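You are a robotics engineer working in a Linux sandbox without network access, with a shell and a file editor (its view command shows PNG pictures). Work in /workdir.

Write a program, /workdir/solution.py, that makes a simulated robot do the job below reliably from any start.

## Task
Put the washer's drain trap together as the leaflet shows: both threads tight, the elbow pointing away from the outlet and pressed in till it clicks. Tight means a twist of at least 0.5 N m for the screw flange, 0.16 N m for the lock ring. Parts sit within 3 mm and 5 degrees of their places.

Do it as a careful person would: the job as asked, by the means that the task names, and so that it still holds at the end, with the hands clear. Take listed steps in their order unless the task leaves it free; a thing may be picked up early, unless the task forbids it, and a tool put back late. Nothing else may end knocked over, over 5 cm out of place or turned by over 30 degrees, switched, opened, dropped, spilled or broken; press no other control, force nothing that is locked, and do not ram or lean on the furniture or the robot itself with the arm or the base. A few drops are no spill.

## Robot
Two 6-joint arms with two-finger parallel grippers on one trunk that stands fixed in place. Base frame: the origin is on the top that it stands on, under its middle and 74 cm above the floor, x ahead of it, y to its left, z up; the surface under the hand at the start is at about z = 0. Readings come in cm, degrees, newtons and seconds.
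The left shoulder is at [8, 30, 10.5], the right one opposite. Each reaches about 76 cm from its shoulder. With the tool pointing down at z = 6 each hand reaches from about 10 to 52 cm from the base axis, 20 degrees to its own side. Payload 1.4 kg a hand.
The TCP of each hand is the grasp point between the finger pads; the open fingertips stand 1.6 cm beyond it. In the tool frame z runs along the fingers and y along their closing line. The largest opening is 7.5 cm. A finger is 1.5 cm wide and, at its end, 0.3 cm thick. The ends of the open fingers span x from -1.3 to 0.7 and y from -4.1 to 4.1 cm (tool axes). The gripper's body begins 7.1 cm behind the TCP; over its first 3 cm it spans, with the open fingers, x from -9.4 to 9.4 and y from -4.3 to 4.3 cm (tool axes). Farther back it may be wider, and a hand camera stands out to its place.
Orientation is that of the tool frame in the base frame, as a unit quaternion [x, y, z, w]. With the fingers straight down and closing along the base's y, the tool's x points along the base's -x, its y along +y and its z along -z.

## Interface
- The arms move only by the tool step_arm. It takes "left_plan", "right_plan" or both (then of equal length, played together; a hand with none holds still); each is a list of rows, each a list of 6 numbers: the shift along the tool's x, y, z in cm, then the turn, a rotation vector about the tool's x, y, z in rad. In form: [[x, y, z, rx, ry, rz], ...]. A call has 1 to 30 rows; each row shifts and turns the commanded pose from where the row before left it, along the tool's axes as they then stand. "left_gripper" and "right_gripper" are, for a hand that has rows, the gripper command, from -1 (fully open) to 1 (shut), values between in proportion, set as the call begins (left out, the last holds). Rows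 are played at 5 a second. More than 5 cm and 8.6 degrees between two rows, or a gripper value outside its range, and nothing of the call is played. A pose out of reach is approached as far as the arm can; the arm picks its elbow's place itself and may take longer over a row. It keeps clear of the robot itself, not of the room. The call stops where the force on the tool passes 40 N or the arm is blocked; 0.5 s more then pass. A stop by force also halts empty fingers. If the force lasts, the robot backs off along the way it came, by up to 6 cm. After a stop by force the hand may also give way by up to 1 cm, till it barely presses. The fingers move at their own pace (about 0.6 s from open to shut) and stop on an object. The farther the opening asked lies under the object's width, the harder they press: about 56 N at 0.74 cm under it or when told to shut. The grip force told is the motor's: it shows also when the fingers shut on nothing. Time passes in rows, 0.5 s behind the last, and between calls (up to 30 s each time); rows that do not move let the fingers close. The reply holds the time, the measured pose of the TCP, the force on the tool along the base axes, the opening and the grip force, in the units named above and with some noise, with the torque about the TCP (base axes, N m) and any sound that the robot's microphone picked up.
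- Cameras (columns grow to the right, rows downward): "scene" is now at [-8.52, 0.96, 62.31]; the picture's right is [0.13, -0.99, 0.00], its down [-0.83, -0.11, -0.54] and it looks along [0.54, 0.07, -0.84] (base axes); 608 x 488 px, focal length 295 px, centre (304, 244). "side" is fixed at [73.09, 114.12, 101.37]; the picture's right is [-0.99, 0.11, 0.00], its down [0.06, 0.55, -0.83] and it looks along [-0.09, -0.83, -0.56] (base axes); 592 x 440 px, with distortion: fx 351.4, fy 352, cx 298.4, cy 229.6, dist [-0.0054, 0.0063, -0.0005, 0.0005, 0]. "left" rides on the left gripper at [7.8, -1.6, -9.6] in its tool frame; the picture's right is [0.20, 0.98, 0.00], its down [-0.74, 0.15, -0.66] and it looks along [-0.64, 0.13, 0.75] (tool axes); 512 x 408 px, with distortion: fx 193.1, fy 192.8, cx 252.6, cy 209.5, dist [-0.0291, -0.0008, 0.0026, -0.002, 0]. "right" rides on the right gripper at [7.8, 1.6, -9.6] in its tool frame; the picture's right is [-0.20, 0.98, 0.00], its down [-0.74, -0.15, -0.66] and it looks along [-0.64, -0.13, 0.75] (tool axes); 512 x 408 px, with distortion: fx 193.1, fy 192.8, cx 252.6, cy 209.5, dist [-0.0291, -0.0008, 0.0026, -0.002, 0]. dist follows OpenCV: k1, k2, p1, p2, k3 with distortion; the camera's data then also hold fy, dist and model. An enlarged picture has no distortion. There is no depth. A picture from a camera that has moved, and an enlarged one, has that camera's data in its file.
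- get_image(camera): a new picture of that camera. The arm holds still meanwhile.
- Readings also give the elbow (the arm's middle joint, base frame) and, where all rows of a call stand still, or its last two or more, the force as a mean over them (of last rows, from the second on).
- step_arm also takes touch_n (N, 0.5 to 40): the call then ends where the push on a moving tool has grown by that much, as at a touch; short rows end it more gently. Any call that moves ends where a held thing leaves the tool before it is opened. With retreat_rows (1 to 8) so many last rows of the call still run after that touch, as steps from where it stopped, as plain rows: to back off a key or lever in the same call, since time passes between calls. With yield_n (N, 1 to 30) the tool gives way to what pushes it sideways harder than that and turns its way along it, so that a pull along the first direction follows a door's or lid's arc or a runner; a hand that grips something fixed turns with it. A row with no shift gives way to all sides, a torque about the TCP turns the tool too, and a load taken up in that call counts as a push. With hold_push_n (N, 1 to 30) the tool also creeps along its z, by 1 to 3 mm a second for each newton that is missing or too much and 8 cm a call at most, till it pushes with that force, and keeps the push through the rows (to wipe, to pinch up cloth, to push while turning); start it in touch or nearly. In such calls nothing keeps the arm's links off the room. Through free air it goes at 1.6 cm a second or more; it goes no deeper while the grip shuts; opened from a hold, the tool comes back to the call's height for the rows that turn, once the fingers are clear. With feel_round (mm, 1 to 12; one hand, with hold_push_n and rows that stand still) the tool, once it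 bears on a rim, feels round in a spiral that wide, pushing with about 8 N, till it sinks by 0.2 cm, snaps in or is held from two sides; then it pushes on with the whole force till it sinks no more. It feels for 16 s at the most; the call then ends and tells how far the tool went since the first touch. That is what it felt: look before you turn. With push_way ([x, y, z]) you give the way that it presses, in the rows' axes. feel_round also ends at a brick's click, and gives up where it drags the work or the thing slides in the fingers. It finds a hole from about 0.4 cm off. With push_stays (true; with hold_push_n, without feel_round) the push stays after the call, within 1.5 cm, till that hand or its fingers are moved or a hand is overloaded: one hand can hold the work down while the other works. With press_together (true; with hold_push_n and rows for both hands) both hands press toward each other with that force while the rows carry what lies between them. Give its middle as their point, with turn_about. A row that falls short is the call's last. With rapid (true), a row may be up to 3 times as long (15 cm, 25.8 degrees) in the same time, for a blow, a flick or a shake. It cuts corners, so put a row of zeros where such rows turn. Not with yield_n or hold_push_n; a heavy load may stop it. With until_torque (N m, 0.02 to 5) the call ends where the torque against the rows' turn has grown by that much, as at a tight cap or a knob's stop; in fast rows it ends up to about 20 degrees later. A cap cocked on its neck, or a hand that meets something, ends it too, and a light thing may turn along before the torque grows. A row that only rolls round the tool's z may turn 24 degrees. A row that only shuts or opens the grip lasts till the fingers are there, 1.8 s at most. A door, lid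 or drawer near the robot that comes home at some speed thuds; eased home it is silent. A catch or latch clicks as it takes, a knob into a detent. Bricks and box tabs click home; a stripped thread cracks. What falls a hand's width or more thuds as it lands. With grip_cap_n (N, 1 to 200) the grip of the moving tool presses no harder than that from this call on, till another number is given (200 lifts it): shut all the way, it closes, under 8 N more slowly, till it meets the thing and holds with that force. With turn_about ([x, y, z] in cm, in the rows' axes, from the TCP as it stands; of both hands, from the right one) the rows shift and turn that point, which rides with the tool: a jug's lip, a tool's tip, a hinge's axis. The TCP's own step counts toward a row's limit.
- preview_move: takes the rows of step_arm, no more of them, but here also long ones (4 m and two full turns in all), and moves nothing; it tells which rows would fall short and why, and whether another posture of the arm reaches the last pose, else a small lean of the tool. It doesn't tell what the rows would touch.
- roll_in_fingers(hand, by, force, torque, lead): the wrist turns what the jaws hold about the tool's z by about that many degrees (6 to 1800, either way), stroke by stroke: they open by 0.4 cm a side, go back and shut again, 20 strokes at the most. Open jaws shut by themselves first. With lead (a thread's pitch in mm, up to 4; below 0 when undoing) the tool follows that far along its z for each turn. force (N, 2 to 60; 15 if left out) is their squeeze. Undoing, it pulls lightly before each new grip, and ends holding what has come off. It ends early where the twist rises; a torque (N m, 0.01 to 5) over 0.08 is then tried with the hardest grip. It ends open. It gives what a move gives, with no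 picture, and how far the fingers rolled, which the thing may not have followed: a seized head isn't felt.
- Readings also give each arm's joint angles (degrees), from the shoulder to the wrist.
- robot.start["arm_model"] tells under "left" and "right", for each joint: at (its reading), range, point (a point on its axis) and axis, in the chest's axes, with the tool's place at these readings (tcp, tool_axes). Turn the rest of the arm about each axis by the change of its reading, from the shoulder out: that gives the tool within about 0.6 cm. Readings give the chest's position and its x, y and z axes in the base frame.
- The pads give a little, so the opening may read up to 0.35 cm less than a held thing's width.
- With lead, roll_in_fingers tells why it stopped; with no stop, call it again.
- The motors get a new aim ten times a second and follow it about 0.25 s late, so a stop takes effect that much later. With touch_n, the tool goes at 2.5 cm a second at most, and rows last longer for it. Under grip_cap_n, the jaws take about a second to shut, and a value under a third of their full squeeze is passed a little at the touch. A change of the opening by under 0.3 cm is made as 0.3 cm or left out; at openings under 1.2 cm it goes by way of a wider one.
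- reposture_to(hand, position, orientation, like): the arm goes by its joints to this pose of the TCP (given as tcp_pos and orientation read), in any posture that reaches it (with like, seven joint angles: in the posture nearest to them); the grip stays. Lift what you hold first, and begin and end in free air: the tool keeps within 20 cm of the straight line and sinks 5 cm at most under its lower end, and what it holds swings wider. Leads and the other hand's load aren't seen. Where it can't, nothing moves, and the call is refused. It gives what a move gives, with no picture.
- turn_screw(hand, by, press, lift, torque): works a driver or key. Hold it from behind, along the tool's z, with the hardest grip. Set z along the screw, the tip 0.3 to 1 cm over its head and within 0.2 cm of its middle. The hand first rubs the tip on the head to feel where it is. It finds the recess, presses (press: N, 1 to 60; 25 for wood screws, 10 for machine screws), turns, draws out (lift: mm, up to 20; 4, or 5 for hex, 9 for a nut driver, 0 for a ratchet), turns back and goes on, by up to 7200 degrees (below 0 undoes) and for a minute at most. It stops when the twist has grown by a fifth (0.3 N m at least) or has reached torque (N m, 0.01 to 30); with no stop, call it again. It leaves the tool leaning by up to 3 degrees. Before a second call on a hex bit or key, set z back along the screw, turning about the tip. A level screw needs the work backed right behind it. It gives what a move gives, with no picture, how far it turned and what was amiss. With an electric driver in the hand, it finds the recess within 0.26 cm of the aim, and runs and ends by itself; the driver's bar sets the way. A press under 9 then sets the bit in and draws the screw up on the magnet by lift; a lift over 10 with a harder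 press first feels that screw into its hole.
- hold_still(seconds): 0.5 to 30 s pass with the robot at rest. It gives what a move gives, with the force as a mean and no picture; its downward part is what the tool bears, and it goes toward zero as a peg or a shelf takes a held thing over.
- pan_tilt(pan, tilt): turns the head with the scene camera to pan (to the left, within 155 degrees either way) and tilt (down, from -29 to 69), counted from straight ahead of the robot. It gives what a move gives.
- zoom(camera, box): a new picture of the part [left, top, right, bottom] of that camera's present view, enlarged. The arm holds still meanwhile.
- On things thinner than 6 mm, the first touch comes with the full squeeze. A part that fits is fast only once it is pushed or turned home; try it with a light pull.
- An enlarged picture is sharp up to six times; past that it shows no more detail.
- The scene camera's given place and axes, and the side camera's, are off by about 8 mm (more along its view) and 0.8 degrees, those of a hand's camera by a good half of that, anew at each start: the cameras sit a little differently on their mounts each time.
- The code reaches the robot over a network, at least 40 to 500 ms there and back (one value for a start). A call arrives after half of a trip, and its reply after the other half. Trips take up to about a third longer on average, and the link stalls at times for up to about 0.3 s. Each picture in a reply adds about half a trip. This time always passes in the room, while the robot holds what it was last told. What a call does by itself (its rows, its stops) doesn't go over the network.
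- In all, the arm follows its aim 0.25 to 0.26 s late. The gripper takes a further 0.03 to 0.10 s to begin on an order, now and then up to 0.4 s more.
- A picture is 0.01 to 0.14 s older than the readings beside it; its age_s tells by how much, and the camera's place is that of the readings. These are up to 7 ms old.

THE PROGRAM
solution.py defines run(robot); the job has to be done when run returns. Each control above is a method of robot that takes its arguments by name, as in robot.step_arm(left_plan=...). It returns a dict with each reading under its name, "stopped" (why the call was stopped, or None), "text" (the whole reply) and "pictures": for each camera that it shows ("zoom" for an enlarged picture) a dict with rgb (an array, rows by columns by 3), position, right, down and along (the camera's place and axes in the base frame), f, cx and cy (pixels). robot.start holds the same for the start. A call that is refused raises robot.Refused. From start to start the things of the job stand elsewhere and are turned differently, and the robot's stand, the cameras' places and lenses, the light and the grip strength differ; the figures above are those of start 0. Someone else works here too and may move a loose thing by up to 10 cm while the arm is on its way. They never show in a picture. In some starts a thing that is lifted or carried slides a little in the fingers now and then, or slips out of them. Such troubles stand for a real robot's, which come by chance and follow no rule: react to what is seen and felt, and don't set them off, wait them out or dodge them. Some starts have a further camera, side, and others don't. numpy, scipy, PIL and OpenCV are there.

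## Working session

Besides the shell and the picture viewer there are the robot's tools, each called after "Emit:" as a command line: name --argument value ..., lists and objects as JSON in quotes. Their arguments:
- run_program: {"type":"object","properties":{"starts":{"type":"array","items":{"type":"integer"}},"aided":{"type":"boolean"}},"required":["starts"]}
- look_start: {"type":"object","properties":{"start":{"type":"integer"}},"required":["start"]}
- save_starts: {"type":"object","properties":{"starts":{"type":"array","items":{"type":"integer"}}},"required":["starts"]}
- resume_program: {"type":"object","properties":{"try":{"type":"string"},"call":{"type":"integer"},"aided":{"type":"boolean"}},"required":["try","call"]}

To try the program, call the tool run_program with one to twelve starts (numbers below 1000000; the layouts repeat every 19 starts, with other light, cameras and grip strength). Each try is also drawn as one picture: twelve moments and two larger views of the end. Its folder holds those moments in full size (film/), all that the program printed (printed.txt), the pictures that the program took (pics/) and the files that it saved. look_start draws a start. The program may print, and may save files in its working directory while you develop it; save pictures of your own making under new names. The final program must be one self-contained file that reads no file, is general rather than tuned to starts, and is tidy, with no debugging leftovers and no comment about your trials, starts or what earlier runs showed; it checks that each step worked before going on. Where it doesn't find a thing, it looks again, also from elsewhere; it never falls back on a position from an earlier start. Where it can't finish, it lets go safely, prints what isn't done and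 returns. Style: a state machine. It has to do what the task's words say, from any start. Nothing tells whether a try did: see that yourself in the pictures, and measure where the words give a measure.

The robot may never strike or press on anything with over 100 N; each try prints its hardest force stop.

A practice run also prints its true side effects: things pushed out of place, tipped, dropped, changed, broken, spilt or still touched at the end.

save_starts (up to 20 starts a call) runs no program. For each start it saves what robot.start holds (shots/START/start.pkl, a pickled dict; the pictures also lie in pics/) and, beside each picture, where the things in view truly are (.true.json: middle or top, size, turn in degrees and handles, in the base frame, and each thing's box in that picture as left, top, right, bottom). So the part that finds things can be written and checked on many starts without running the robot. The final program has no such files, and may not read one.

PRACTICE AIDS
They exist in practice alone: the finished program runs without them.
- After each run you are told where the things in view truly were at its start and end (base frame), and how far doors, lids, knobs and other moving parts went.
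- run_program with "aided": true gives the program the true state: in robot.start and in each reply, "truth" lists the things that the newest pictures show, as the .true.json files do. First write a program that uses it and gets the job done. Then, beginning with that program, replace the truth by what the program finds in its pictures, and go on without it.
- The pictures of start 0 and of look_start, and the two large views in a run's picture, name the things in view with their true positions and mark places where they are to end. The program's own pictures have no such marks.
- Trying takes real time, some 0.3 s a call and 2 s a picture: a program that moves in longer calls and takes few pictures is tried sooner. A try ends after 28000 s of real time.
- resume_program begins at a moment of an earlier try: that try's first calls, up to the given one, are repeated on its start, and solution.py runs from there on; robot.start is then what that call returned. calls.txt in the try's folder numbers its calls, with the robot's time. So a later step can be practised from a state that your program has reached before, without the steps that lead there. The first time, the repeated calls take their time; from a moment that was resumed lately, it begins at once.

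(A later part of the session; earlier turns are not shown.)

```bash
cd /workdir && cat lib/f_scene.py
```

```text
from e_arm import *


# ------------------------------------------------------------------------------------------------------------- scene

POLE = Shape(post(1, 0, 4., 75), post(0, 0, 7.5, 6))
PEDESTAL = Shape(post(0, 0, 5.5, 14), block((-5, 5), (-11, 11), (0, 1)))
POT_ALONE = Shape(*POT, tint='grey')
POT_TOP = np.array([0, 0, 10.])
TALLEST = 11.       # no loose thing on the table is higher
BOARD_CHROMA = np.array([.33, -.38])
# Spots on an arm's side of the table, with the elevation to look from, round by round.
LOOKOUTS = [[(-18, 10, 70), (-2, 21, 70), (-15, 25, 65)], [(-22, 0, 55), (0, 12, 45), (-6, 30, 50)],
            [(-26, 14, 60), (8, 0, 75), (-12, 36, 60), (6, 30, 70)]]
LOOSE_SLACK, ANCHORED_SLACK = spread(.15, .4 * DEG), spread(.025, .15 * DEG)


def ground(points):
    """Height of the table, the board, the pot's stand or the gasket's rails under points."""
    x, y = points[..., 0], points[..., 1]
    on_board = (x > BOARD_X[0]) & (x < BOARD_X[1]) & (np.abs(y) < BOARD_Y[1])
    on_stand = (np.abs(x) < 7.4) & (np.abs(y) < 8.4)
    on_rail = (np.abs(x - RAILS[0]) < 6.5) & (np.abs(np.abs(y - RAILS[1]) - 3.55) < .8)
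    return np.select([on_stand, on_rail, on_board], [2.9, RAILS[2], BOARD_TOP])


def rested(shape, R, place):
    """The pose of a shape that is turned by R and set down with its middle over a place."""
    T = pose(R, np.r_[place[:2], 0] - R @ shape.centre)
    skin = apply(T, shape.skin)
    return shift(z=(ground(skin) - skin[:, 2]).max()) @ T


def grounded(view, shape, T):
    """A pose moved along the line of sight until the shape rests on the ground."""
    eye, middle = view.camera[:3, 3], apply(T, shape.centre)
    for _ in range(2):
        height = apply(rested(shape, T[:3, :3], middle), shape.centre)[2]
        middle = eye + (middle - eye) * (height - eye[2]) / (middle[2] - eye[2])
    return rested(shape, T[:3, :3], middle)


def patches(views, shape, turns, places, count):
    """The places at which the views agree best on a patch of the shape's colour, size and outline."""
    skin = shape.skin[np.linspace(0, len(shape.skin) - 1, 37).astype(int)] - shape.centre
    skin *= np.maximum(1 - .3 * (not shape.plain) / norm(skin), 0)[:, None]
    bodies = [places[:, None] + skin @ R.T for R in turns]
    bodies = [body + Z * (ground(body) - body[..., 2]).max(1)[:, None, None] for body in bodies]
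    shown, scores = np.array([view.shows(places + Z * 2) for view in views]), np.zeros((len(turns), len(places)))
    for view, inside in zip(views, shown):
        like = cv2.GaussianBlur(view.likeness(shape.tint), (0, 0), 1.5)
        round_it = turn(2, midpoints(14) * 2 * np.pi)[:, :, 0] @ view.camera[:3, :3].T * (shape.radius + .6)
        for score, body in zip(scores, bodies if inside.any() else []):
            inner, outer = [sample(like, view.project(points)).mean(1)
                            for points in (body[inside], body[inside].mean(1)[:, None] + round_it)]
            score[inside] += inner - .7 * outer
    colour, best = scores.max(0) / (shown.sum(0) + .3), []
    while len(best) < 12 and colour.max() > .03:
        k = colour.argmax()
        poses = [rested(shape, turns[j], places[k]) for j in np.argsort(-scores[:, k])[:2]]
        showing = list(compress(views, shown[:, k]))
        edges = max(sum(max(slide(view, shape, T, 1.5, .25)[0], 0) for view in showing) for T in poses)
        best.append((edges / (len(showing) + .3) + .7 * colour[k], k))
        colour = np.where(norm(places - places[k]) < min(shape.radius + 1, 4), 0, colour)
    return [places[k] for _, k in sorted(best, reverse=True)[:count]]


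def pose_at(view, part, place):
    """The best match of a part near a place, whichever way it lies."""
    fits, doubt = [], spread([.7, .7, .4], 7 * DEG)
    for rest in part.rests:
        slid = [slide(view, part, rested(part, R, place), 3., .2) for R in part.turns(rest, np.pi / 8, (0, 18))]
        guesses = [grounded(view, part, T) for _, T in sorted(slid, key=lambda each: -each[0])[:8]]
        fits.append(locate([view], part, guesses, doubt, 1., .1, 3))
    found = best_of(fits)
    if part is ELBOW and norm(found.pose[:3, 3] - PEG) < 2.2 and tilt_of(found.pose) < 30 * DEG:
        return locate([view], part, [pose(levelled(found.pose), PEG)], spread(.3, 1.5 * DEG), 1., .1)
    end_for_end = found.pose @ pose(turn(0, np.pi), 2 * part.centre)
    return found if part is GASKET else best_of([found, fit([view], part, end_for_end, doubt)])


def grid(xs, ys, step):
    return np.stack(np.meshgrid(np.arange(*xs, step), np.arange(*ys, step), [0.]), -1).reshape(-1, 3)


class Scene:
    """Both arms, and what is known of the things round them."""

    def __init__(self, robot):
        self.robot, self.random = robot, np.random.default_rng(0)
        self.arms = [Arm(robot, 'left'), Arm(robot, 'right')]
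        self.poses, self.built = {}, []     # of the parts that no hand holds, by shape; the parts that are in place
        self.keep_above = TALLEST           # dropped once the parts are found
        self.sightings = []                 # of the station
        self.leaflet = FAR_SIDE, shift(x=BOARD_X[1] + 2)    # all of that side is taken until it is measured

    @property
    def station_known(self):
        return bool(self.sightings)

    def other(self, arm):
        return self.arms[arm is self.arms[0]]

    # -- keeping clear

    def things(self, but=()):
        fixed = [(PEDESTAL, pose(arm.stand[:3, :3], arm.base * [1, 1, 0])) for arm in self.arms]
        fixed += [(POLE, self.arms[0].stand)] + [(STATION, np.eye(4)), self.leaflet] * self.station_known
        return fixed + [(shape, T) for shape, T in self.poses.items() if shape not in but]

    def gaps(self, points, but=()):
        """Distances from points to the table and the things on it."""
        flat = points.reshape(-1, 3)
        gap = flat[:, 2] - self.keep_above
        for shape, T in self.things(but):
            near = norm(flat - apply(T, shape.centre)) < shape.radius + np.minimum(gap, 8)
            gap[near] = np.minimum(gap[near], shape.gap(apply(inv(T), flat[near])))
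        return gap.reshape(points.shape[:-1])

    def gap_to_other(self, arm, centres, radii):
        """The least gap between each set of an arm's balls and the other arm."""
        others, other_radii = self.other(arm).balls(self.other(arm).q)
        own, big = (radii > 1) | (radii < .16), other_radii > .35
        return (norm(centres[..., own, None, :] - others[big]) - other_radii[big] - radii[own, None]).min((-2, -1))

    def clearance(self, arm, q, width=None, but=(), with_load=True, with_other=True):
        """The least gap that the arm leaves to anything, for each row of joint angles."""
        centres, radii = arm.balls(q, width)
        gap = (self.gaps(centres[:, :-5], but) - radii[:-5]).min(1)
        hand = norm(centres[:, :-12, None] - centres[:, None, -5:]) - radii[:-12, None] - radii[-5:]
        gap = np.minimum(gap, hand.min((1, 2)))
        if with_other:
            gap = np.minimum(gap, self.gap_to_other(arm, centres, radii) - 2)
        if arm.load and with_load:
            gap = np.minimum(gap, self.gaps(apply(arm.tool_at(q) @ arm.hold, arm.load.skin[::3]), but).min(1))
        return gap

    def route(self, arm, goal, room=2.):
        """Joint waypoints to a goal that keep clear of everything, or None."""
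        ends = np.array([arm.q, goal])
        tight = self.clearance(arm, ends) - .25
        places = arm.tool_at(ends)[:, :3, 3]
        for attempt in range(250):
            size = min(attempt / 60, 1.5)
            shares = [[], [.5], [.1, .9], [.15], [.85]][attempt and 1 + attempt % 4]
            vias = [arm.q + t * (goal - arm.q) + size * (self.random.normal(0, .2, 6) - [0, .35, .15, 0, 0, 0])
                    for t in shares]
            way = np.array([arm.q, *vias, goal])
            if len(vias) and arm.chain.margin(way[1:-1]).min() < 3 * DEG:
                continue
            path = np.concatenate([np.linspace(a, b, int(norm((b - a) * [1, 1, 1, .5, .4, .3]) / .05) + 2)
                                   for a, b in zip(way, way[1:])])
            away = norm(arm.tool_at(path)[:, None, :3, 3] - places)
            if arm.chain.margin(path).min() < min(arm.chain.margin(ends).min() - 1 * DEG, 0):
                continue
            if (self.clearance(arm, path) > np.minimum(room, (tight + .25 * away).min(1))).all():
                return way[1:]
        return None

    def travel(self, arm, goal):
        way = self.route(arm, goal)
        if way is None:
            self.make_room(arm)
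            way = self.route(arm, goal)
        if way is None:
            raise Trouble('no free way for the %s arm' % arm.side)
        self.take(arm, way)

    def take(self, arm, way):
        for q in way:
            arm.resync()
            arm.swing(q, 2. if arm.load else 3.2)

    def park(self, arm):
        """Draws an arm back to its own side. False if there is no free way."""
        goal = np.array([20 * np.sign(arm.chain.base[1]), -35, 82, 88, 0, 0]) * DEG
        way = self.route(arm, goal) if np.abs(goal - arm.q).max() > 3 * DEG else []
        self.take(arm, [] if way is None else way)
        return way is not None

    def make_room(self, arm):
        """Has the other arm draw back; this one first gives way to it if need be."""
        if not self.park(self.other(arm)) and self.park(arm):
            self.park(self.other(arm))

    # -- looking

    def blockers(self, arm=None):
        hands = [(hand_shape(each.width), each.tool) for each in self.arms]
        loads = [(each.load, each.tool @ each.hold) for each in self.arms if each.load]
        return hands + loads + self.things()

    def snap(self, arm, point, radius):
        """An enlarged picture of a ball, from where the arm stands."""
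        local, lens = apply(inv(arm.tool @ arm.mount), point), arm.lens
        if local[2] < 2:
            raise Trouble('the %s camera looks elsewhere' % arm.side)
        size = np.array(lens['rgb'].shape[1::-1]) - 1.
        stretch = norm(local) / local[2]
        half = np.minimum(max(lens['f'] * radius / local[2] * stretch ** .5, 36) * np.array([1.25, 1]), size / 2)
        middle = np.clip(local[:2] / local[2] * lens['f'] + [lens['cx'], lens['cy']], half, size - half)
        picture = self.robot.zoom(camera=arm.side, box=np.r_[middle - half, middle + half].round(1).tolist())
        picture = picture['pictures']['zoom']
        arm.note(camera_pose(picture) @ inv(arm.given_mount))
        return View(picture, arm.tool @ arm.mount, LOOSE_SLACK, self.blockers(), arm.cast)

    def aim(self, arm, point, distance, elevation, azimuth=None, roll=None, radius=3., of=(), room=3.):
        """Moves an arm to where its camera sees a ball from about that distance and direction. False if it can't."""
        count, normal = 4000, self.random.normal
        R = (turn(2, heading_of(point - arm.base) + normal(0, .5, count)) @ turn(1, normal(2.8, .55, count))
             @ turn(0, normal(0, .4, count)) @ turn(2, normal(0, .9, count)) @ arm.mount[:3, :3])
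        top = -.12 - radius / distance
        sight = unit(np.c_[normal(0, .15, count), top - np.abs(normal(0, .15, count)), np.ones(count)])
        away, reach = -(R @ sight[..., None])[..., 0], distance * self.random.uniform(.85, 1.5, count)
        eyes = point + reach[:, None] * away
        q = arm.joints_for(pose(R, eyes) @ inv(arm.mount))
        cost = np.abs(np.arcsin(away[:, 2]) - elevation) / (8 * DEG) + np.abs(reach / distance - 1) * 8
        cost += .5 * norm(q - arm.q) + 3 * norm(sight[:, :2]) + (0 if roll is None else 4 * np.abs(q[:, 5] - roll))
        if azimuth is not None:
            cost += np.abs(wrap(heading_of(away) - azimuth)) * np.cos(elevation) / (12 * DEG)
        order = np.argsort(cost)
        order = order[arm.chain.margin(q[order]) > 5 * DEG]
        others = [(shape, inv(T)) for shape, T in self.things() if shape not in of]
        others.append((hand_shape(self.other(arm).width), inv(self.other(arm).tool)))
        probes, tries = point + .4 * radius * np.r_[np.eye(3), -np.eye(3)[:2]], 0
        for batch in np.array_split(order, len(order) // 40 + 1) if len(order) else []:
            for k in batch[self.clearance(arm, q[batch]) > room]:
                if all(shape.hits(apply(back, eyes[k]), apply(back, probes)).min() > .93 for shape, back in others):
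                    way, tries = self.route(arm, q[k]), tries + 1
                    if way is not None or tries == 4:
                        self.take(arm, [] if way is None else way)
                        return way is not None
        return False

    # -- calibration

    def find_mount(self, arm):
        """Finds how the camera sits on the hand from pictures of the fingers."""
        views, hands = [], []
        for opening in (2., WIDEST):
            arm.open(opening)
            view = self.snap(arm, apply(arm.tool, -1.2 * Z), 5.2)
            view.camera, view.slack, view.blockers = arm.given_mount, spread(.01, .05 * DEG), []
            views.append(view)
            hands.append(hand_shape(arm.width))
        eye, sight = arm.given_mount[:3, 3], unit(arm.given_mount[:3, 3])
        starts = []
        for depth in np.arange(-1.2, 1.3, .3):
            slid = [slide(view, hand, pose(p=depth * sight), 1.3, .06) for view, hand in zip(views, hands)]
            starts.append((sum(score for score, _ in slid), [T for _, T in slid]))
        starts.sort(key=lambda each: -each[0])
        fits = [fit(views, hands, np.eye(4), spread(.5, .8 * DEG), each, .1, np.zeros(3)) for _, each in starts[:3]]
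        found = max(fits, key=lambda each: each.score)
        if found.score > .45:
            arm.mount = inv(found.pose) @ arm.given_mount

    def see_station(self, arm, view, guesses, rough):
        """Finds the station in a view and keeps what that tells of the arm. False if it isn't found."""
        view.blockers = view.blockers[:2]
        doubt, reach = (spread(1.2, 4 * DEG), 6) if rough else (spread(.5, 1.2 * DEG), 3)
        found = locate([view], STATION, guesses, doubt, reach, .3, 6 if rough else 2, POT_TOP)
        if found.score < .55 or found.share < .25:
            return False
        view.camera = inv(found.pose) @ view.camera
        lever = np.eye(6)
        lever[:3, 3:] = np.cross(POT_TOP - apply(view.camera @ inv(arm.mount), arm.chain.wrist), np.eye(3))
        back = np.kron(np.eye(2), found.pose[:3, :3].T)
        doubt = back @ inv(found.information) @ back.T + lever @ spread(.08, .3 * DEG) @ lever.T
        self.sightings.append((arm, arm.q, arm.trail, view.camera, inv(np.linalg.cholesky(doubt))))
        board = grid((-14, 11), (-28, 29), 1.) + Z * BOARD_TOP
        board = board[(np.abs(board[:, :2]) > [9, 10]).any(1) & view.shows(board)]
        if len(board) > 150:
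            arm.cast = np.median(sample(view.chroma(), view.project(board)[None])[0], 0) - BOARD_CHROMA
        self.calibrate()
        return True

    def calibrate(self):
        """Fits the robot's stand and both arms' errors to all sightings of the station."""
        def misses(x):
            terms = [x[3:]]
            for each, errors in zip(self.arms, x[3:].reshape(2, -1)):
                each.stand, each.errors = inv(pose(turn(2, x[2]), (x[0], x[1], 0))), errors * ERRORS
                own = [sighting[1:] for sighting in self.sightings if sighting[0] is each]
                if own:
                    q, trail, cameras, whiten = map(np.array, zip(*own))
                    miss = (whiten @ twist_to(each.tool_at(q, trail) @ each.mount, cameras, POT_TOP)[..., None])[..., 0]
                    terms.append((miss / (1 + (miss ** 2).sum(1, keepdims=True) / 25) ** .25).ravel())
            return np.concatenate(terms)

        arm, q, _, camera, _ = self.sightings[0]
        station = arm.chain.tool(q) @ arm.mount @ inv(camera)
        first = np.r_[station[:2, 3], heading_of(station[:3, 0]), np.zeros(2 * len(ERRORS))]
        misses(least_squares(misses, first, method='lm', max_nfev=400).x)

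    def find_station(self, arm):
        """Looks for the pot in front of the robot, from several places if need be."""
        for y, elevation in ((0, 55), (10, 40), (-10, 40), (0, 70)):
            if self.aim(arm, np.array([35., y, 5]), 38, elevation * DEG, radius=12, room=5):
                view = self.snap(arm, np.array([35., y, 5]), 24)
                turns = turn(2, np.arange(4) * np.pi / 2)
                for place in patches([view], POT_ALONE, turns, grid((15, 55), (-30, 30), 1.5), 4):
                    guesses = [pose(turn(2, a), place + z * unit(view.camera[:3, 3] - place))
                               for a in np.arange(48) * np.pi / 24 for z in (-2.5, 0, 2.5)]
                    if self.see_station(arm, self.snap(arm, place + POT_TOP / 2, 15), guesses, True):
                        return

    def learn(self, arm):
        """Sights the station from varied postures until the arm's errors are known."""
        side, seen = np.sign(arm.chain.base[1]), 0
        plan = [(30, 50, 0), (24, 30, 50), (24, 65, -50), (32, 25, -35), (22, 45, 20), (30, 65, 70), (24, 25, -70),
                (26, 40, 0), (28, 55, 35), (28, 35, -20)]
        for distance, elevation, roll in plan:
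            if seen < 7 and self.aim(arm, POT_TOP / 2, distance, elevation * DEG, roll=side * roll * DEG, radius=9,
                                     of=[STATION], room=4 if seen < 2 else 2):
                view = self.snap(arm, POT_TOP / 2, 15)
                seen += self.see_station(arm, view, [np.eye(4)], seen < 3)
        if seen < 4:
            raise Trouble('the %s camera does not make out the pot' % arm.side)

    # -- finding things

    def find_leaflet(self, arm):
        """Measures where the leaflet stands behind the board."""
        middle = np.array([BOARD_X[1] + 9, 0, 9])
        if self.aim(arm, middle, 42, 35 * DEG, np.pi, radius=10, of=[FAR_SIDE, STATION]):
            view = self.snap(arm, middle, 40)
            view.blockers.remove(self.leaflet)
            guesses = [pose(turn(2, a * DEG), foot) for a in range(-9, 10, 3)
                       for foot in grid((BOARD_X[1] + 2, BOARD_X[1] + 10), (-10, 11), 1.5)]
            found = locate([view], LEAFLET, guesses, spread([.6, .6, .1], np.array([.3, 1, 2]) * DEG), 1., .4, 2)
            if found.score > .35 and found.share > .6:
                self.leaflet = LEAFLET, shift(x=-.8) @ found.pose

    def survey(self, wanted):
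        """Finds parts on the table, looking from more places while one is missing."""
        self.keep_above = TALLEST
        for spots in LOOKOUTS:
            views = []
            for arm in self.arms:
                self.make_room(arm)
                for x, y, elevation in spots:
                    spot = np.array([x, y * np.sign(arm.chain.base[1]), 0.])
                    if self.aim(arm, spot, 33, elevation * DEG, radius=8, of=[STATION] + PARTS):
                        views.append(self.snap(arm, spot, 25))
            for part in sorted(wanted, key=lambda part: (part is CUP, part is ELBOW, part is FLANGE)):
                if views and part not in self.poses:
                    self.search(part, views)
            if all(part in self.poses for part in wanted):
                break
        self.keep_above = 0.

    def search(self, part, views):
        """Looks closely at the places where wide views suggest a part, until it is found."""
        places = grid((-36, BOARD_X[1] + 12), (-46, 46), 1.1)
        ahead = apply(inv(self.arms[0].stand), places)[:, 0] > -2
        places = places[ahead & (self.gaps_to_things(places + Z * np.maximum(ground(places) + 1.5, 3.5)[:, None]) > 1)]
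        turns = [R for rest in part.rests for R in part.turns(rest, np.pi / 3)]
        for place in patches(views, part, turns, places, 3):
            T = self.inspect(part, place)
            if T is not None:
                self.poses[part] = T
                return

    def inspect(self, part, place):
        """The pose of a part near a place if close looks from two sides agree on it, else None."""
        views, guesses, azimuth, middle = [], [], None, place + Z * (ground(place) + 2)
        for arm in np.repeat(sorted(self.arms, key=lambda each: abs(norm(place - each.base) - 28)), 2):
            if len(views) < 2 and self.aim(arm, middle, 24, 56 * DEG, azimuth, radius=part.radius, of=[part]):
                views.append(self.snap(arm, middle, part.radius + 3.5))
                found = pose_at(views[-1], part, middle * [1, 1, 0])
                if found.score < .22 and not guesses:
                    return None
                guesses.append(found.pose)
                middle = apply(found.pose, part.centre)
                azimuth = heading_of(views[0].camera[:3, 3] - middle)
                azimuth += np.copysign(75 * DEG, wrap(heading_of(arm.base - middle) - azimuth))
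        if not views:
            return None
        found, (leaflet, T) = locate(views, part, guesses, spread(.4, 6 * DEG), 1.2, .1, 3), self.leaflet
        printed = leaflet.gap(apply(inv(T) @ found.pose, part.skin)).min() < -1.6
        good = found.score > part.match * (.8 if len(views) > 1 else 1) and found.share > .5 and not printed
        return found.pose if good else None

    def gaps_to_things(self, points):
        gaps = [shape.gap(apply(inv(T), points.reshape(-1, 3))) for shape, T in self.things()]
        return np.min(gaps, 0).reshape(points.shape[:-1])
```

```bash
cd /workdir && cat lib/g_hands.py
```

```text
from f_scene import *


# ---------------------------------------------------------------------------------------------------------- handling

YAWS = np.arange(-180, 180, 10) * DEG
SPARE = 1.6         # by how much the open fingers clear a part
PRESS = 30.         # N that the elbow's catch may ask for
DETOUR = 6.         # the cost of a grasp that only serves to set a part down elsewhere


class Missing(Trouble):
    """A part is not where it was believed to be."""


@dataclass
class Grasp:
    arm: Arm
    grip: Grip
    tool: np.ndarray        # in the part's frame

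    @property
    def opening(self):
        return min(self.grip.width + SPARE, WIDEST)

    def over(self, T, height):
        """The tool's pose for a part at T, drawn back as nearly upward as the fingers' plane allows."""
        tool = T @ self.tool
        return pose(p=np.multiply.outer(height, unit(Z - tool[:3, 1] * tool[2, 1]))) @ tool

    def is_like(self, other, T):
        """Whether it is much the same, for a part at T, as another grasp that is given in the station's frame."""
        twist = twist_to(T @ self.tool, other.tool, other.tool[:3, 3])
        return self.arm is other.arm and norm(twist[:3]) < 3 and norm(twist[3:]) < 20 * DEG

    def can_press(self, q):
        leads = self.arm.leads(q, self.grip.centre, PRESS)
        return self.grip is ELBOW.grips[0] and self.arm.chain.margin(q + leads) > 1 * DEG


def cramp(arm, tools):
    """A cost for tool poses that grows toward the joints' ends; infinite beyond them."""
    q = arm.joints_for(tools)
    margin = arm.chain.margin(q)
    return np.where(margin > 3 * DEG, np.maximum(15 * DEG - margin, 0) / (6 * DEG) + .3 * np.abs(q[..., 5]), np.inf)


def yaw_costs(part, yaws):
    return np.abs(wrap(yaws - AWAY)) * (part is ELBOW)


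def off_course(T):
    """The turn that would point the elbow away from the outlet."""
    return wrap(AWAY - heading_of(T[:3, 0]))


def keep_heading(part, T, like):
    """The pose of a round part, turned about its axis to be nearest to another pose."""
    if part is ELBOW:
        return T
    R = T[:3, :3].T @ like[:3, :3]
    return T @ spin(np.arctan2(R[1, 0] - R[0, 1], R[0, 0] + R[1, 1]))


class Hands(Scene):
    """Plans grasps, takes parts up and measures them."""

    def __init__(self, robot):
        super().__init__(robot)
        self.arm = self.arms[0]     # the one at work
        self.tried = []             # grasps, in the station's frame

    # -- planning

    def yaw_for(self, grasp, part, hold):
        """The best heading for building in a part that is held like that, or None."""
        arm, heights = grasp.arm, np.array([[part.release], [part.entry + 2]])
        tools = shift(z=heights) @ spin(YAWS) @ inv(hold)
        costs = cramp(arm, tools).max(0) + yaw_costs(part, YAWS)
        for k in np.argsort(costs)[:min(12, np.isfinite(costs).sum()) * grasp.grip.builds]:
            gaps = self.clearance(arm, arm.joints_for(tools[:, k]), grasp.grip.width + .3, [part], False, False)
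            if (gaps > [0, 1]).all():
                return YAWS[k]
        return None

    def options(self, part, T):
        """The grasps of a part at a pose that the arms reach, with their costs, cheapest first."""
        options = []
        for arm, grip in product(self.arms, part.grips):
            tools = T @ grip.tools
            costs = grip.costs + np.maximum(cramp(arm, tools), cramp(arm, shift(z=4.) @ tools))
            costs += max(norm(T[:3, 3] - arm.base) - 35, 0) / 20
            costs += 4 * np.abs(tools[:, 2, 1]) + np.where(tools[:, 2, 2] < -.35, 1 + tools[:, 2, 2], np.inf)
            usable = np.flatnonzero(np.isfinite(costs))
            places = shift(z=part.entry + 2) @ spin(YAWS[::2, None]) @ grip.tools[usable]
            building = (cramp(arm, places) + yaw_costs(part, YAWS[::2, None])).min(0, initial=DETOUR)
            costs = costs[usable] + building * grip.builds
            options += [(cost, Grasp(arm, grip, grip.tools[k])) for cost, k in zip(costs, usable)]
        return sorted(options, key=itemgetter(0))

    def grasps(self, part, T):
        """Yields grasps that differ and have room, best first. Those like one that has failed come later."""
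        rated, given = [], []
        for cost, grasp in self.options(part, T) + [(np.inf, None)]:
            while rated and rated[0][0] < cost:
                best = rated.pop(0)[1]
                if not any(best.is_like(other, T) for other in given):
                    given.append(replace(best, tool=T @ best.tool))
                    yield best
            room = self.room_for(grasp, part, T) if grasp else 0.
            if room > .1:
                cost += 1.5 * max(1.2 - room, 0) + self.crowding(grasp, T)
                cost += 2 * sum(grasp.is_like(other, T) for other in self.tried)
                cost += DETOUR * (self.yaw_for(grasp, part, inv(grasp.tool)) is None)
                insort(rated, (cost, grasp), key=itemgetter(0))

    def crowding(self, grasp, T):
        """A cost for a hand that comes near an arm's base, which the robot is shy of."""
        centres, radii = grasp.arm.balls(grasp.arm.joints_for(T @ grasp.tool), grasp.opening)
        return max(9 - min((norm((centres - arm.base)[:, :2]) - radii)[:-12].min() for arm in self.arms), 0)

    def room_for(self, grasp, part, T):
        """The gap that a hand leaves to other things while it comes down on a part."""
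        q = grasp.arm.joints_for(grasp.over(T, np.array([0, .7, 1.5, 2.5, 4])))
        if grasp.arm.chain.margin(q).min() < 1 * DEG:
            return -1.
        centres, radii = grasp.arm.balls(q, grasp.opening)
        if (part.gap(apply(inv(T), centres.reshape(-1, 3))).reshape(len(q), -1) - radii).min() < .05:
            return -1.
        return self.clearance(grasp.arm, q[::2], grasp.opening, [part], False, False).min()

    def sweep(self, arm, part, height):
        """The pitch that allows the widest stroke round a threaded part on the trap, and that stroke's headings."""
        headings, best = heading_of(-arm.base) + np.arange(90, -91, -3) * DEG, (0., [])
        for pitch in np.array([22, 27, 17, 32, 38, 45]) * DEG:
            q = arm.joints_for(shift(z=height) @ part.grips[0].tool(headings, pitch))
            free = arm.chain.margin(q) > 5 * DEG
            if len(best[1]) > 30 and pitch > 35 * DEG or not free.any():
                continue
            free[free] = self.clearance(arm, q[free], WIDEST, [part]) > .4
            for run in np.split(np.arange(len(free)), np.flatnonzero(~free)):
                if free[run].sum() > len(best[1]) + 3:
                    best = pitch, headings[run[free[run]]]
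        if not len(best[1]):
            raise Trouble('the %s arm cannot turn the %s' % (arm.side, part.name))
        return best

    def stroke(self, T):
        """A grasp of the elbow on the trap, and the angles through which it can turn it toward its heading."""
        grip, need, options = ELBOW.grips[0], off_course(T), []
        for arm, total in product(self.arms, (need, need - np.copysign(2 * np.pi, need))):
            angles = np.linspace(0, total, int(abs(total) / (3 * DEG)) + 2)
            tools = spin(angles[:, None]) @ T @ grip.tools
            costs = np.maximum.accumulate(np.maximum(cramp(arm, tools), cramp(arm, shift(z=2.) @ tools)))
            for k, count in enumerate(np.isfinite(costs).sum(0)):
                if count > 1:
                    grasp, end = Grasp(arm, grip, grip.tools[k]), arm.joints_for(tools[count - 1, k])
                    last = count == len(angles) and grasp.can_press(end)
                    effort = arm.leads(end, grip.centre, PRESS) ** 2 @ STIFFNESS if last else 12
                    cost = 10 * abs(total - angles[count - 1]) + abs(total) + effort + .3 * costs[count - 1, k]
                    options.append((cost + .1 * grip.costs[k], grasp, angles[:count]))
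        for _, grasp, angles in sorted(options, key=itemgetter(0)):
            path = grasp.arm.joints_for(spin(angles[::-3]) @ T @ grasp.tool)
            if min(self.room_for(grasp, ELBOW, T), *self.clearance(grasp.arm, path, 5., [ELBOW], False, False)) > .3:
                return grasp, angles
        raise Trouble('no way to turn the elbow')

    def free_spots(self, part):
        """Points on the table or the board, and what share of a part's radius is not free round each."""
        places = grid((-26, BOARD_X[1] - 3), (-26, 27), 1.5)
        spokes = midpoints(7)[:, None, None] * turn(2, midpoints(16) * 2 * np.pi)[:, :, 0]
        rings = places[:, None, None] + (part.radius + .8) * spokes
        places[:, 2] = ground(places)
        free = self.gaps_to_things(rings + Z * (ground(rings)[..., None] + 1.1)) > 1
        lack = 1 - np.cumprod((free & (ground(rings) == places[:, 2, None, None])).all(2), 1).mean(1)
        if part is GASKET:
            places, lack = np.r_[places, [RAILS]], np.r_[lack, 0]
        return places[lack < .5], lack[lack < .5]

    def berth(self, arm):
        """A pose in which to let go of the part in the hand, so that it comes to rest as well as can be."""
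        part, count, uniform = arm.load, 12000, self.random.uniform
        places, lack = self.free_spots(part)
        if not len(places):
            raise Trouble('no room to set the %s down' % part.name)
        picks = self.random.choice(len(places), count, p=.01 ** lack / (.01 ** lack).sum())
        places, lack = places[picks], lack[picks]
        R = turn(2, uniform(-np.pi, np.pi, count)) @ turn(1, np.pi + uniform(-1.3, 1.3, count)) @ arm.hold[:3, :3]
        places[:, 2] -= (R[:, 2] @ (part.skin - part.centre).T).min(1)
        poses = pose(R, places) @ pose(p=-part.centre)
        tools = poses @ inv(arm.hold)
        costs = np.maximum(cramp(arm, tools), cramp(arm, shift(z=4.) @ tools)) + part.unrest(R) + 25 * lack
        costs += norm(places - apply(arm.tool @ arm.hold, part.centre)) / 15
        costs += 2 * (R[..., 2] * unit((places - arm.base) * [1, 1, 0])).sum(1) * (part is not ELBOW)
        costs -= self.gaps_to_things(places * [1, 1, 0] + 8 * Z).clip(0, 7)
        for batch in np.array_split(np.argsort(costs), count // 60):
            batch = batch[np.isfinite(costs[batch])]
            if len(batch):
                free = self.clearance(arm, arm.joints_for(tools[batch]), arm.width + 2, (), False, False) > .3
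                free &= self.gaps_to_things(apply(poses[batch], part.skin[::3]) + .5 * Z).min(1) > .3
                if free.any():
                    return poses[batch[free][0]]
        raise Trouble('no place to set the %s down' % part.name)

    # -- taking

    def see_part(self, views, part, guesses, doubt, reach, broods=1):
        """The pose of a part near the guesses, or None. Less will do for one that the fingers are felt to hold."""
        found = locate(views, part, guesses, doubt, reach, .07, broods)
        if found.score < part.match + .05:
            wider = locate(views, part, guesses, 8 * doubt, reach + .7, .07, broods + 3)
            found = wider if wider.score > found.score + .04 and wider.evidence > found.evidence else found
        held = any(arm.load is part and arm.width > EMPTY for arm in self.arms)
        seen = found.score > (.2 if held else min(.8 * part.match, .27)) and found.share > .15
        return keep_heading(part, found.pose, guesses[0]) if seen else None

    def refresh(self, arm, part):
        """Measures a loose part against the hand that is about to take it."""
        guess = self.poses[part]
        view = self.snap(arm, apply(guess, part.centre), part.radius + 1.5)
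        view.slack = ANCHORED_SLACK
        T = self.see_part([view], part, [guess], spread([.3, .3, .15], 3 * DEG), 1.5)
        if T is None:
            raise Missing('the %s is not where it was' % part.name)
        self.poses[part] = T
        return T

    def drift(self, arm, part):
        """Where the trap, with a part on it, stands by an arm's own reckoning."""
        view = self.anchored(arm, apply(self.poses[part], part.centre), part.radius)
        return arm.tool @ arm.mount @ inv(view.camera)

    def approach(self, part, grasps):
        """Brings a hand over a part, for the first of the grasps that it can get to."""
        for grasp in grasps:
            arm = grasp.arm
            *overs, at = arm.joints_for(grasp.over(self.poses[part], np.array([9., 7, 5.5, 4, -1.5])))
            overs = np.array(overs)
            overs = overs[(arm.chain.margin(overs) > 1 * DEG) & (self.clearance(arm, overs, with_other=False) > .6)]
            if len(overs):
                self.make_room(arm)
                arm.resync()
                arm.open(grasp.opening)
                way = self.route(arm, overs[0])
                if way is not None and self.gap_to_other(arm, *arm.balls(at)) > 1.5 and arm.would_follow([*way, at]):
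                    self.arm = arm
                    self.take(arm, way)
                    return grasp
        raise Trouble('no way to take the %s' % part.name)

    def seize(self, grasp, part, on_trap):
        """Comes down on a part, shuts the fingers on it and checks their width."""
        arm = grasp.arm
        T = self.poses[part] if on_trap else self.refresh(arm, part)
        arm.glide(grasp.over(T, 3.))
        T = self.drift(arm, part) @ T if on_trap else self.refresh(arm, part)
        if self.room_for(grasp, part, self.poses[part]) < 0:
            raise Trouble('no room for the fingers at the %s' % part.name)
        arm.glide(grasp.over(T, 1.6), .7)
        arm.settle(grasp.over(T, 1.6), grasp.grip.centre, .15)
        arm.glide(grasp.over(T, .45), .4)
        arm.settle(grasp.over(T, 0), grasp.grip.centre)
        if norm(arm.tool[:3, 3] - grasp.over(T, 0)[:3, 3]) > .4:
            raise Trouble('the fingers did not get round the %s' % part.name)
        arm.shut(5 if grasp.grip.soft else part.force)
        if not grasp.grip.fits(arm.width):
            raise Trouble('the fingers did not take the %s' % part.name)
        arm.load, arm.hold = part, inv(arm.tool) @ T
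        del self.poses[part]

    def lift(self, arm, height=3.5):
        """Raises the part in the hand by a height, and at least clear of the trap if it is there."""
        T = arm.tool @ arm.hold
        if norm(T[:2, 3]) < 5:
            height = max(height, arm.load.entry + 1.2 - T[2, 3])
        arm.glide(shift(z=height) @ arm.tool, .6)

    def rise(self, arm):
        """Raises an empty hand above the things on the table, by the shoulder alone."""
        q = arm.q - np.outer(np.arange(0, 50, 2) * DEG, np.eye(6)[1])
        free = arm.chain.margin(q[1:]) > min(arm.chain.margin(arm.q), .05) - .01
        self.take(arm, q[1:][free & (arm.tool_at(q)[:-1, 2, 3] < TALLEST + 3)][-1:])

    def release(self, arm, T):
        """Opens the fingers on a part that then lies at T; only a little inside the pot or a bore."""
        tight = arm.width < 2.5 or arm.load is CUP and norm(T[:2, 3]) < 2
        arm.relax()
        arm.open(arm.width + (.8 if tight else SPARE + .2))
        self.poses[arm.load], arm.load = T, None

    def back_off(self, arm, distance=4.):
        """Draws the fingers off whatever is between them, within their own plane and as nearly upward as can be."""
        ways = turn(1, np.arange(-100, 101, 10) * DEG) @ -Z @ arm.tool[:3, :3].T
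        q = arm.joints_for(pose(p=ways[:, None] * np.linspace(.25, 1, 4)[:, None] * distance) @ arm.tool)
        free = arm.chain.margin(q).min(1) > 0
        if not free.any():
            raise Trouble('the %s arm cannot draw back' % arm.side)
        gaps = self.clearance(arm, q[free].reshape(-1, 6)).reshape(-1, 4)
        merit = 2 * np.minimum(gaps.min(1), .2) + .3 * np.minimum(gaps[:, -1], 2) + 2 * ways[free, 2]
        arm.glide(pose(p=ways[free][merit.argmax()] * distance) @ arm.tool, .7)

    def feel(self, arm, widely=False):
        """Finds how the part sits in the fingers."""
        part, guess = arm.load, arm.tool @ arm.hold
        view = self.snap(arm, apply(guess, part.centre), part.radius + 1 + widely)
        view.slack = ANCHORED_SLACK
        doubt = spread(.25, np.array([3, 8, 3]) * DEG, arm.tool[:3, :3]) * (1 + 5 * widely)
        T = self.see_part([view], part, [guess], doubt, 1. + widely, 2 + 3 * widely)
        if T is None or arm.width < EMPTY:
            raise Missing('the %s is not in the fingers' % part.name)
        arm.hold = inv(arm.tool) @ T

    # -- measuring at the trap

    def anchored(self, arm, point, radius):
        """A view of the trap whose camera pose is set right by the trap's own edges."""
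        low = np.array([0, 0, 7.])
        view = self.snap(arm, (point + low) / 2, max(7.5, norm(point - low) / 2 + radius))
        trap = Shape(STATION, *[Placed(part, self.poses[part]) for part in self.built])
        riding = [(shape, T) for shape, T in view.blockers if shape is not STATION and shape not in self.built]
        view.blockers, view.slack = riding, spread(.01, .05 * DEG)
        doubt = spread(.3, 1 * DEG)
        found = locate([view], trap, [np.eye(4)], doubt, 1., .08, 0, point)
        if found.score < .4:
            view.blockers, view.slack = self.blockers(), doubt
            return view
        view.camera = inv(found.pose) @ view.camera
        view.slack = inv(found.information + inv(doubt)) + ANCHORED_SLACK
        view.blockers = self.blockers()
        k = self.arms.index(arm)
        view.blockers[k] = view.blockers[k][0], inv(found.pose) @ view.blockers[k][1]
        return view

    def measure(self, part, guesses, doubt, reach=.8, broods=1):
        """The pose of a part at the trap, from both hands' cameras; None if they don't show it there."""
        point = apply(guesses[0], part.centre)
        views = [self.anchored(arm, point, part.radius + reach - .8) for arm in self.arms if self.faces(arm, point)]
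        return self.see_part(views, part, guesses, doubt, reach, broods) if views else None

    def search_trap(self, arm, part):
        """Looks for a part in or on the trap."""
        self.make_room(arm)
        self.aim(arm, part.entry * Z, 24, 60 * DEG, radius=5, of=PARTS + [STATION])
        self.watch(arm, part.entry, 35 * DEG)
        guesses = [shift(z=z) @ spin(yaw) for z in (part.entry, part.release, part.seat)
                   for yaw in (YAWS[::3] if part is ELBOW else [0.])]
        T = self.measure(part, guesses, spread(.6, 10 * DEG), 2.5, 5)
        if T is not None:
            self.poses[part] = T
        return T is not None

    @staticmethod
    def faces(arm, point):
        local = apply(inv(arm.tool @ arm.mount), point)
        return 4 < local[2] < 40 and abs(local[0]) < local[2] and abs(local[1]) < .85 * local[2]

    def watch(self, arm, height, elevation=25 * DEG):
        """Has the other arm look at the trap from the side."""
        watcher, point = self.other(arm), np.array([0, 0, height])
        beside = heading_of((arm.tool @ arm.mount)[:3, 3]) + np.pi / 2 * np.sign(arm.chain.base[1])
        return self.aim(watcher, point, 26, elevation, beside, radius=4, of=PARTS + [STATION], room=2.)
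```

```bash
cd /workdir && cat lib/h_job.py
```

```text
from g_hands import *


# --------------------------------------------------------------------------------------------------------------- job

PATIENCE = 16       # setbacks borne with one part,
ENDURANCE = 200     # and steps of any kind
LEAD = .2           # of both threads
WRIGGLE = np.array([1, 2, 1, 0, -1, -2, -1, 0, 0]) * 2.5 * DEG


def proud(part, T, height):
    """How far the higher side of a part stands above a height, or its axis off the trap's."""
    return max(T[2, 3] - height + norm(part.skin[:, :2]).min() * tilt_of(T), norm(T[:2, 3]) - .1, 4 * tilt_of(T))


class Job(Hands):
    """The state machine. Each state is a method that returns the next one, or None at the end."""

    def __init__(self, robot):
        super().__init__(robot)
        self.grasp, self.yaw, self.ready, self.faults = None, 0., False, []
        self.last = np.zeros(3)     # where the part in work was last known to be
        self.mishaps = Trouble, robot.Refused, ValueError
        self.begin_part()

    def begin_part(self):
        self.steps = self.setbacks = self.fumbles = self.catches = self.strokes = 0
        self.turned, self.axis, self.tried = 0., np.zeros(3), []
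        self.placed = False         # it rests on the trap
        self.fast = False           # its thread is tight, or it has clicked

    @property
    def part(self):
        return PARTS[len(self.built)]

    @property
    def missing(self):
        return [part for part in PARTS if part not in self.poses]

    def step(self, state):
        self.steps += 1
        try:
            return self.give_up if self.steps == ENDURANCE else state()
        except Dropped as trouble:
            self.last, self.arm.load = self.arm.tool[:3, 3], None
            return self.after(trouble, self.recover)
        except self.mishaps as trouble:
            return self.after(trouble, self.recover if self.ready else self.get_bearings)

    def after(self, setback, state):
        """The state to go on with after a setback."""
        print('Setback: %s.' % setback)
        self.setbacks += 1 if self.ready else 4
        return state if self.setbacks <= PATIENCE else self.give_up

    # -- getting to know the place

    def start(self):
        for arm in self.arms:
            arm.glide(pose(turn(1, -15 * DEG) @ arm.tool[:3, :3], arm.tool[:3, 3] + [-3, 0, 7]), 2.)
        for arm in self.arms:
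            self.find_mount(arm)
        return self.get_bearings

    def get_bearings(self):
        self.sightings = []
        for arm in self.arms:
            arm.stand, arm.errors = np.eye(4), np.zeros(len(ERRORS))
        for arm in self.arms:
            if not self.station_known:
                self.make_room(arm)
                self.find_station(arm)
        if not self.station_known:
            raise Trouble('the pot was not found')
        for arm in self.arms:
            self.make_room(arm)
            self.learn(arm)
        self.ready, self.setbacks = True, 0
        return self.take_stock

    def take_stock(self):
        for arm in self.arms[::-1]:
            if self.leaflet[0] is not LEAFLET:
                self.make_room(arm)
                self.find_leaflet(arm)
        self.survey(self.missing)
        return self.pick

    def find_again(self):
        """Looks for the part round where it last was, then everywhere."""
        arm, part, place = self.arm, self.part, self.last * [1, 1, 0]
        self.poses.pop(part, None)
        self.rise(arm)
        self.keep_above = TALLEST
        self.placed = norm(place) < 7 and self.search_trap(arm, part)
        if not self.placed and self.aim(arm, place, 30, 70 * DEG, radius=8, of=[STATION] + PARTS):
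            self.search(part, [self.snap(arm, place, 20)])
        if self.missing:
            self.survey(self.missing)
        self.keep_above = 0.
        if part not in self.poses:
            self.placed = self.search_trap(arm, part)
        if part not in self.poses:
            self.setbacks += 4
            raise Missing('the %s was not found' % part.name)
        return self.check if self.placed else self.pick

    # -- bringing a part to its place

    def pick(self):
        part = self.part
        if part not in self.poses:
            return self.find_again
        self.last = apply(self.poses[part], part.centre)
        self.grasp = self.approach(part, self.grasps(part, self.poses[part]))
        self.tried.append(replace(self.grasp, tool=self.poses[part] @ self.grasp.tool))
        self.seize(self.grasp, part, self.placed)
        self.placed, self.fumbles = False, 0
        self.lift(self.arm)
        self.feel(self.arm)
        return self.carry

    def tool_for(self, height, twist=0.):
        """The tool's pose for the part at a height on the trap's axis."""
        return shift(z=height) @ spin(self.yaw + twist) @ inv(self.arm.hold)

    def carry(self):
        arm, part = self.arm, self.part
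        self.yaw = self.yaw_for(self.grasp, part, arm.hold)
        if self.yaw is None:
            return self.after('the %s sits badly in the fingers' % part.name, self.set_down)
        self.travel(arm, arm.joints_for(self.tool_for(part.entry + 2)))
        self.feel(arm)
        self.watch(arm, part.entry)
        self.gauge()
        arm.bias = np.zeros(6)
        return self.align

    def gauge(self):
        """Measures the part in the hand against the trap."""
        arm, part = self.arm, self.part
        T = self.measure(part, [arm.tool @ arm.hold], spread(.2, 2 * DEG))
        if T is None or arm.width < EMPTY:
            raise Missing('the %s is not seen in the fingers' % part.name)
        arm.hold = inv(arm.tool) @ T
        return T

    def align(self):
        """Has the part hover right over its place."""
        arm, part, dips = self.arm, self.part, 0
        height, within = part.entry + .45, .25 if part is CUP else .09
        for attempt in range(6):
            for _ in range(4):
                arm.dip(self.tool_for(height), max(.8 - .1 * dips, .4))
                dips += 1
                if norm((arm.tool @ arm.hold)[:2, 3]) < within + .02 * attempt:
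                    break
            T = self.gauge()
            if norm(T[:2, 3]) < within + .02 * (1 + attempt) and tilt_of(T) < (1.5 + .3 * attempt) * DEG:
                return self.insert
        raise Trouble('the %s could not be lined up' % part.name)

    def insert(self):
        """Lowers the part by stages and sees that it follows. Where it stalls, it is centred anew and wriggled."""
        arm, part, lowest, stalls = self.arm, self.part, self.part.release - .15, 0
        z, height = (arm.tool @ arm.hold)[2, 3], max(part.entry - .65, lowest)
        arm.sink(z - height)
        while True:
            T = self.gauge()
            stalled = T[2, 3] > height + .1 + .12 * (z - height)
            z = T[2, 3]
            if tilt_of(T) < 5 * DEG and z < part.release + (.5 if stalls and not part.twist else .25):
                return self.let_go
            if tilt_of(T) > 5 * DEG or stalled and stalls == 3:
                break
            height = max(z - (3.5 if z < part.entry - .75 and not stalled else .55), lowest - .2 * stalled)
            if stalled:
                stalls += 1
                arm.settle(self.tool_for(z + .03), arm.hold[:3, 3], .05, .15, 4)
                arm.trace(self.tool_for(np.interp(range(9), [0, 2], [z, height]), WRIGGLE), touching=True)
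            else:
                arm.glide(self.tool_for(height), .3, arm.hold[:3, 3], touching=True)
        self.lift(arm, 0.)
        self.catches += 1
        return self.after('the %s caught on its way in' % part.name, self.align if self.catches % 5 else self.set_down)

    def let_go(self):
        self.placed, self.turned = True, 0.
        self.release(self.arm, self.arm.tool @ self.arm.hold)
        return self.withdraw

    def withdraw(self):
        self.last = apply(self.poses[self.part], self.part.centre)
        self.back_off(self.arm, 5.)
        return self.check

    def check(self):
        """Sees how the part sits on the trap, and what is left to do with it."""
        part = self.part
        home = shift(z=part.seat) @ pose(levelled(self.poses[part]))
        if not self.faces(self.other(self.arm), part.entry * Z):
            self.watch(self.arm, part.entry)
        T = self.measure(part, [self.poses[part], home], spread(.2, np.array([2, 2, 4]) * DEG), 1., 2)
        if T is None:
            self.placed = False
            raise Missing('the %s is not seen on the trap' % part.name)
        self.poses[part] = T
        if part is ELBOW and not self.fast and proud(part, T, part.release) < .45:
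            return self.point
        if part is ELBOW and self.fast and abs(off_course(T)) > 5 * DEG:
            self.faults.append('the elbow does not point away from the outlet')
        if part.twist and not self.fast and (self.turned > np.pi or proud(part, T, part.release) < .3):
            return self.reach_round
        if part is GASKET and .2 + .03 * self.strokes < proud(part, T, part.seat) < 1.2 and self.strokes < 4:
            return self.nudge_gasket
        if proud(part, T, part.seat) < (.33 if part is GASKET else .45):
            return self.next_part
        if self.fast:
            self.faults.append('the %s is fast but seems not to be home' % part.name)
            return self.next_part
        self.strokes = 0
        return self.after('the %s is not in its place' % part.name, self.pick)

    def next_part(self):
        part = self.part
        if part is not ELBOW:
            self.poses[part] = shift(z=part.seat)
        self.built.append(part)
        self.begin_part()
        return self.finish if part is PARTS[-1] else self.pick

    def nudge_gasket(self):
        """Pushes a gasket that hangs on the pot's lip from its low side, with the shut fingertips."""
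        T, options = self.poses[GASKET], []
        low = unit((T[:3, 2] * 10 + T[:3, 3]) * [1, 1, 0])
        for arm, grip in product(self.arms, GASKET.grips):
            tools = shift(z=GASKET.seat - .5) @ grip.tools
            off = np.abs(wrap(heading_of(apply(tools, grip.centre)) - heading_of(low)))
            tools = pose(p=1.5 * low) @ tools
            costs = grip.costs + cramp(arm, tools) + cramp(arm, shift(z=3.) @ tools) + off / (8 * DEG)
            options += [(costs[k], arm, tools[k], grip) for k in np.argsort(costs)[:20] if costs[k] < np.inf]
        for _, arm, tool, grip in sorted(options, key=itemgetter(0)):
            if self.clearance(arm, arm.joints_for(tool[None]), 0., [GASKET], with_other=False) > .2:
                break
        else:
            raise Trouble('no way to push the gasket')
        self.arm, self.strokes = arm, self.strokes + 1
        self.make_room(arm)
        arm.shut(10)
        self.travel(arm, arm.joints_for(shift(z=3.) @ tool))
        tool = self.drift(arm, GASKET) @ tool
        arm.glide(shift(z=.4) @ tool, .5)
        arm.settle(tool, grip.centre, .2, .2)
        arm.glide(pose(p=-1.15 * low) @ tool, .3, touching=True)
        arm.glide(tool, .5)
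        arm.glide(shift(z=3.) @ tool, opening=WIDEST)
        return self.check

    # -- threads

    @property
    def level(self):
        return max(self.part.release - LEAD * self.turned / (2 * np.pi), self.part.seat)

    def reach_round(self):
        """Puts the open fingers round the threaded part."""
        arm, part, grip = self.arm, self.part, self.part.grips[0]
        self.poses[part] = shift(z=self.level)
        self.make_room(arm)
        pitch, headings = self.sweep(arm, part, self.level)
        self.grasp = Grasp(arm, grip, grip.tool(np.median(headings), pitch))
        self.approach(part, [self.grasp])
        arm.open(WIDEST)
        self.axis = apply(self.drift(arm, part), self.level * Z) - self.level * Z
        arm.glide(pose(p=self.axis) @ self.grasp.over(self.poses[part], .2), .7)
        return self.screw

    def screw(self):
        """Turns the part by one stroke."""
        arm, part, grip = self.arm, self.part, self.part.grips[0]
        if self.turned > 2 * np.pi * (2 + (part.release - part.seat) / LEAD):
            self.turned = 0.
            raise Trouble('the thread of the %s does not take' % part.name)
        pitch, headings = self.sweep(arm, part, self.level)
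        centre = pose(p=self.axis + self.level * Z)
        now = headings.mean() + wrap(heading_of(arm.tool[:3, 1]) - np.pi / 2 - headings.mean())
        arm.trace(shift(z=.1) @ centre @ grip.tool(np.linspace(now, headings[0], 14)[1:], pitch))
        arm.settle(centre @ grip.tool(headings[0], pitch), grip.centre, .2, .25, 4)
        arm.shut(part.force)
        if not grip.fits(arm.width):
            raise Trouble('the fingers did not take the %s' % part.name)
        first = arm.tool
        stopped = self.swivel(headings[1:] - headings[0], self.axis, until_torque=part.twist)
        self.turned -= wrap(twist_to(first, arm.tool, self.axis)[5] + np.pi / 2) - np.pi / 2
        if stopped:
            return self.tighten
        arm.relax()
        arm.open(WIDEST)
        return self.screw

    def swivel(self, angles, axis, **options):
        """Turns the hand about an upright axis."""
        poses = pose(p=axis) @ spin(angles) @ pose(p=-axis) @ self.arm.tool
        return self.arm.trace(poses, touching=True, **options)

    def tighten(self):
        """Leans into the turn and feels whether the thread holds its twist."""
        arm, part = self.arm, self.part
        for _ in range(10):
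            arm.lean(spin(-1 * DEG))
            self.fast = arm.reply[arm.side + '_torque'][2] > part.twist + .15
            if self.fast:
                break
        arm.relax()
        arm.open(WIDEST)
        self.poses[part] = shift(z=self.level)
        return self.withdraw if self.fast else self.screw

    # -- the elbow

    def point(self):
        """Turns the elbow in the bush as far toward its heading as one grasp allows."""
        self.strokes += 1
        if self.strokes > 10:
            return self.give_up
        self.grasp, angles = self.stroke(self.poses[ELBOW])
        self.approach(ELBOW, [self.grasp])
        self.seize(self.grasp, ELBOW, True)
        arm = self.arm
        self.swivel(angles[1:], (arm.tool @ arm.hold)[:3, 3])
        if abs(off_course(arm.tool @ arm.hold)) < 12 * DEG and self.grasp.can_press(arm.q):
            return self.press
        return self.leave_elbow

    def leave_elbow(self):
        heading = heading_of((self.arm.tool @ self.arm.hold)[:3, 0])
        self.release(self.arm, shift(z=ELBOW.seat + .2 * (not self.fast)) @ spin(heading))
        return self.withdraw

    def press(self):
        """Sets the elbow's heading by sight, then presses harder and harder until it clicks."""
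        arm = self.arm
        self.watch(arm, ELBOW.seat + 4, 45 * DEG)
        for _ in range(6):
            T = self.gauge()
            if abs(off_course(T)) < 1 * DEG:
                break
            self.swivel(off_course(T) * np.array([.5, 1]), T[:3, 3])
        on_axis, arm.clicked, force = apply(arm.hold, 4 * Z), False, 0.
        with suppress(Trouble):
            while not arm.clicked and force < PRESS:
                force += 4
                arm.bear(on_axis, force)
            for share in (.6, .3, 0.):
                arm.bear(on_axis, share * force)
        self.fast = arm.clicked
        return self.leave_elbow

    # -- trouble and the end

    def recover(self):
        """Sees what the hand holds, gets it free and takes the work up again."""
        arm = self.arm
        arm.resync()
        arm.relax()
        if arm.load:
            self.last = apply(arm.tool @ arm.hold, arm.load.centre)
            if self.placed:
                self.release(arm, arm.tool @ arm.hold)
            elif arm.width < EMPTY:
                arm.load = None
            else:
                self.fumbles += 1
                with suppress(Missing, OutOfReach):
                    self.lift(arm, 1.)
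                    self.feel(arm, widely=True)
                return self.carry if self.fumbles < 3 else self.set_down
        if arm.opening < arm.width + .3:
            arm.open(arm.width + 1)
        with suppress(Trouble):
            self.back_off(arm)
        return self.check if self.placed and self.part in self.poses else self.find_again

    def set_down(self):
        """Puts the part on a free spot, to take it anew."""
        arm = self.arm
        T = self.berth(arm)
        self.make_room(arm)
        self.travel(arm, arm.joints_for(shift(z=3.) @ T @ inv(arm.hold)))
        arm.glide(T @ inv(arm.hold), .4, touching=True)
        self.last = apply(T, arm.load.centre)
        self.release(arm, T)
        self.back_off(arm)
        return self.find_again

    def give_up(self):
        self.faults.append('not built in: ' + ', '.join(part.name for part in PARTS[len(self.built):]))
        with suppress(*self.mishaps):
            if self.arm.load and not self.placed:
                self.set_down()
        with suppress(*self.mishaps):
            if self.arm.opening < self.arm.width + .3:
                self.arm.relax()
                self.arm.open(self.arm.width + 1)
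                self.arm.load = None
                self.back_off(self.arm)
        return self.finish

    def finish(self):
        for arm in (self.other(self.arm), self.arm):
            with suppress(*self.mishaps):
                self.park(arm)
        print('Not done: %s.' % '; '.join(self.faults) if self.faults else 'The drain trap is put together.')
        return None


def run(robot):
    job = Job(robot)
    state = job.start
    while state:
        state = job.step(state)
```

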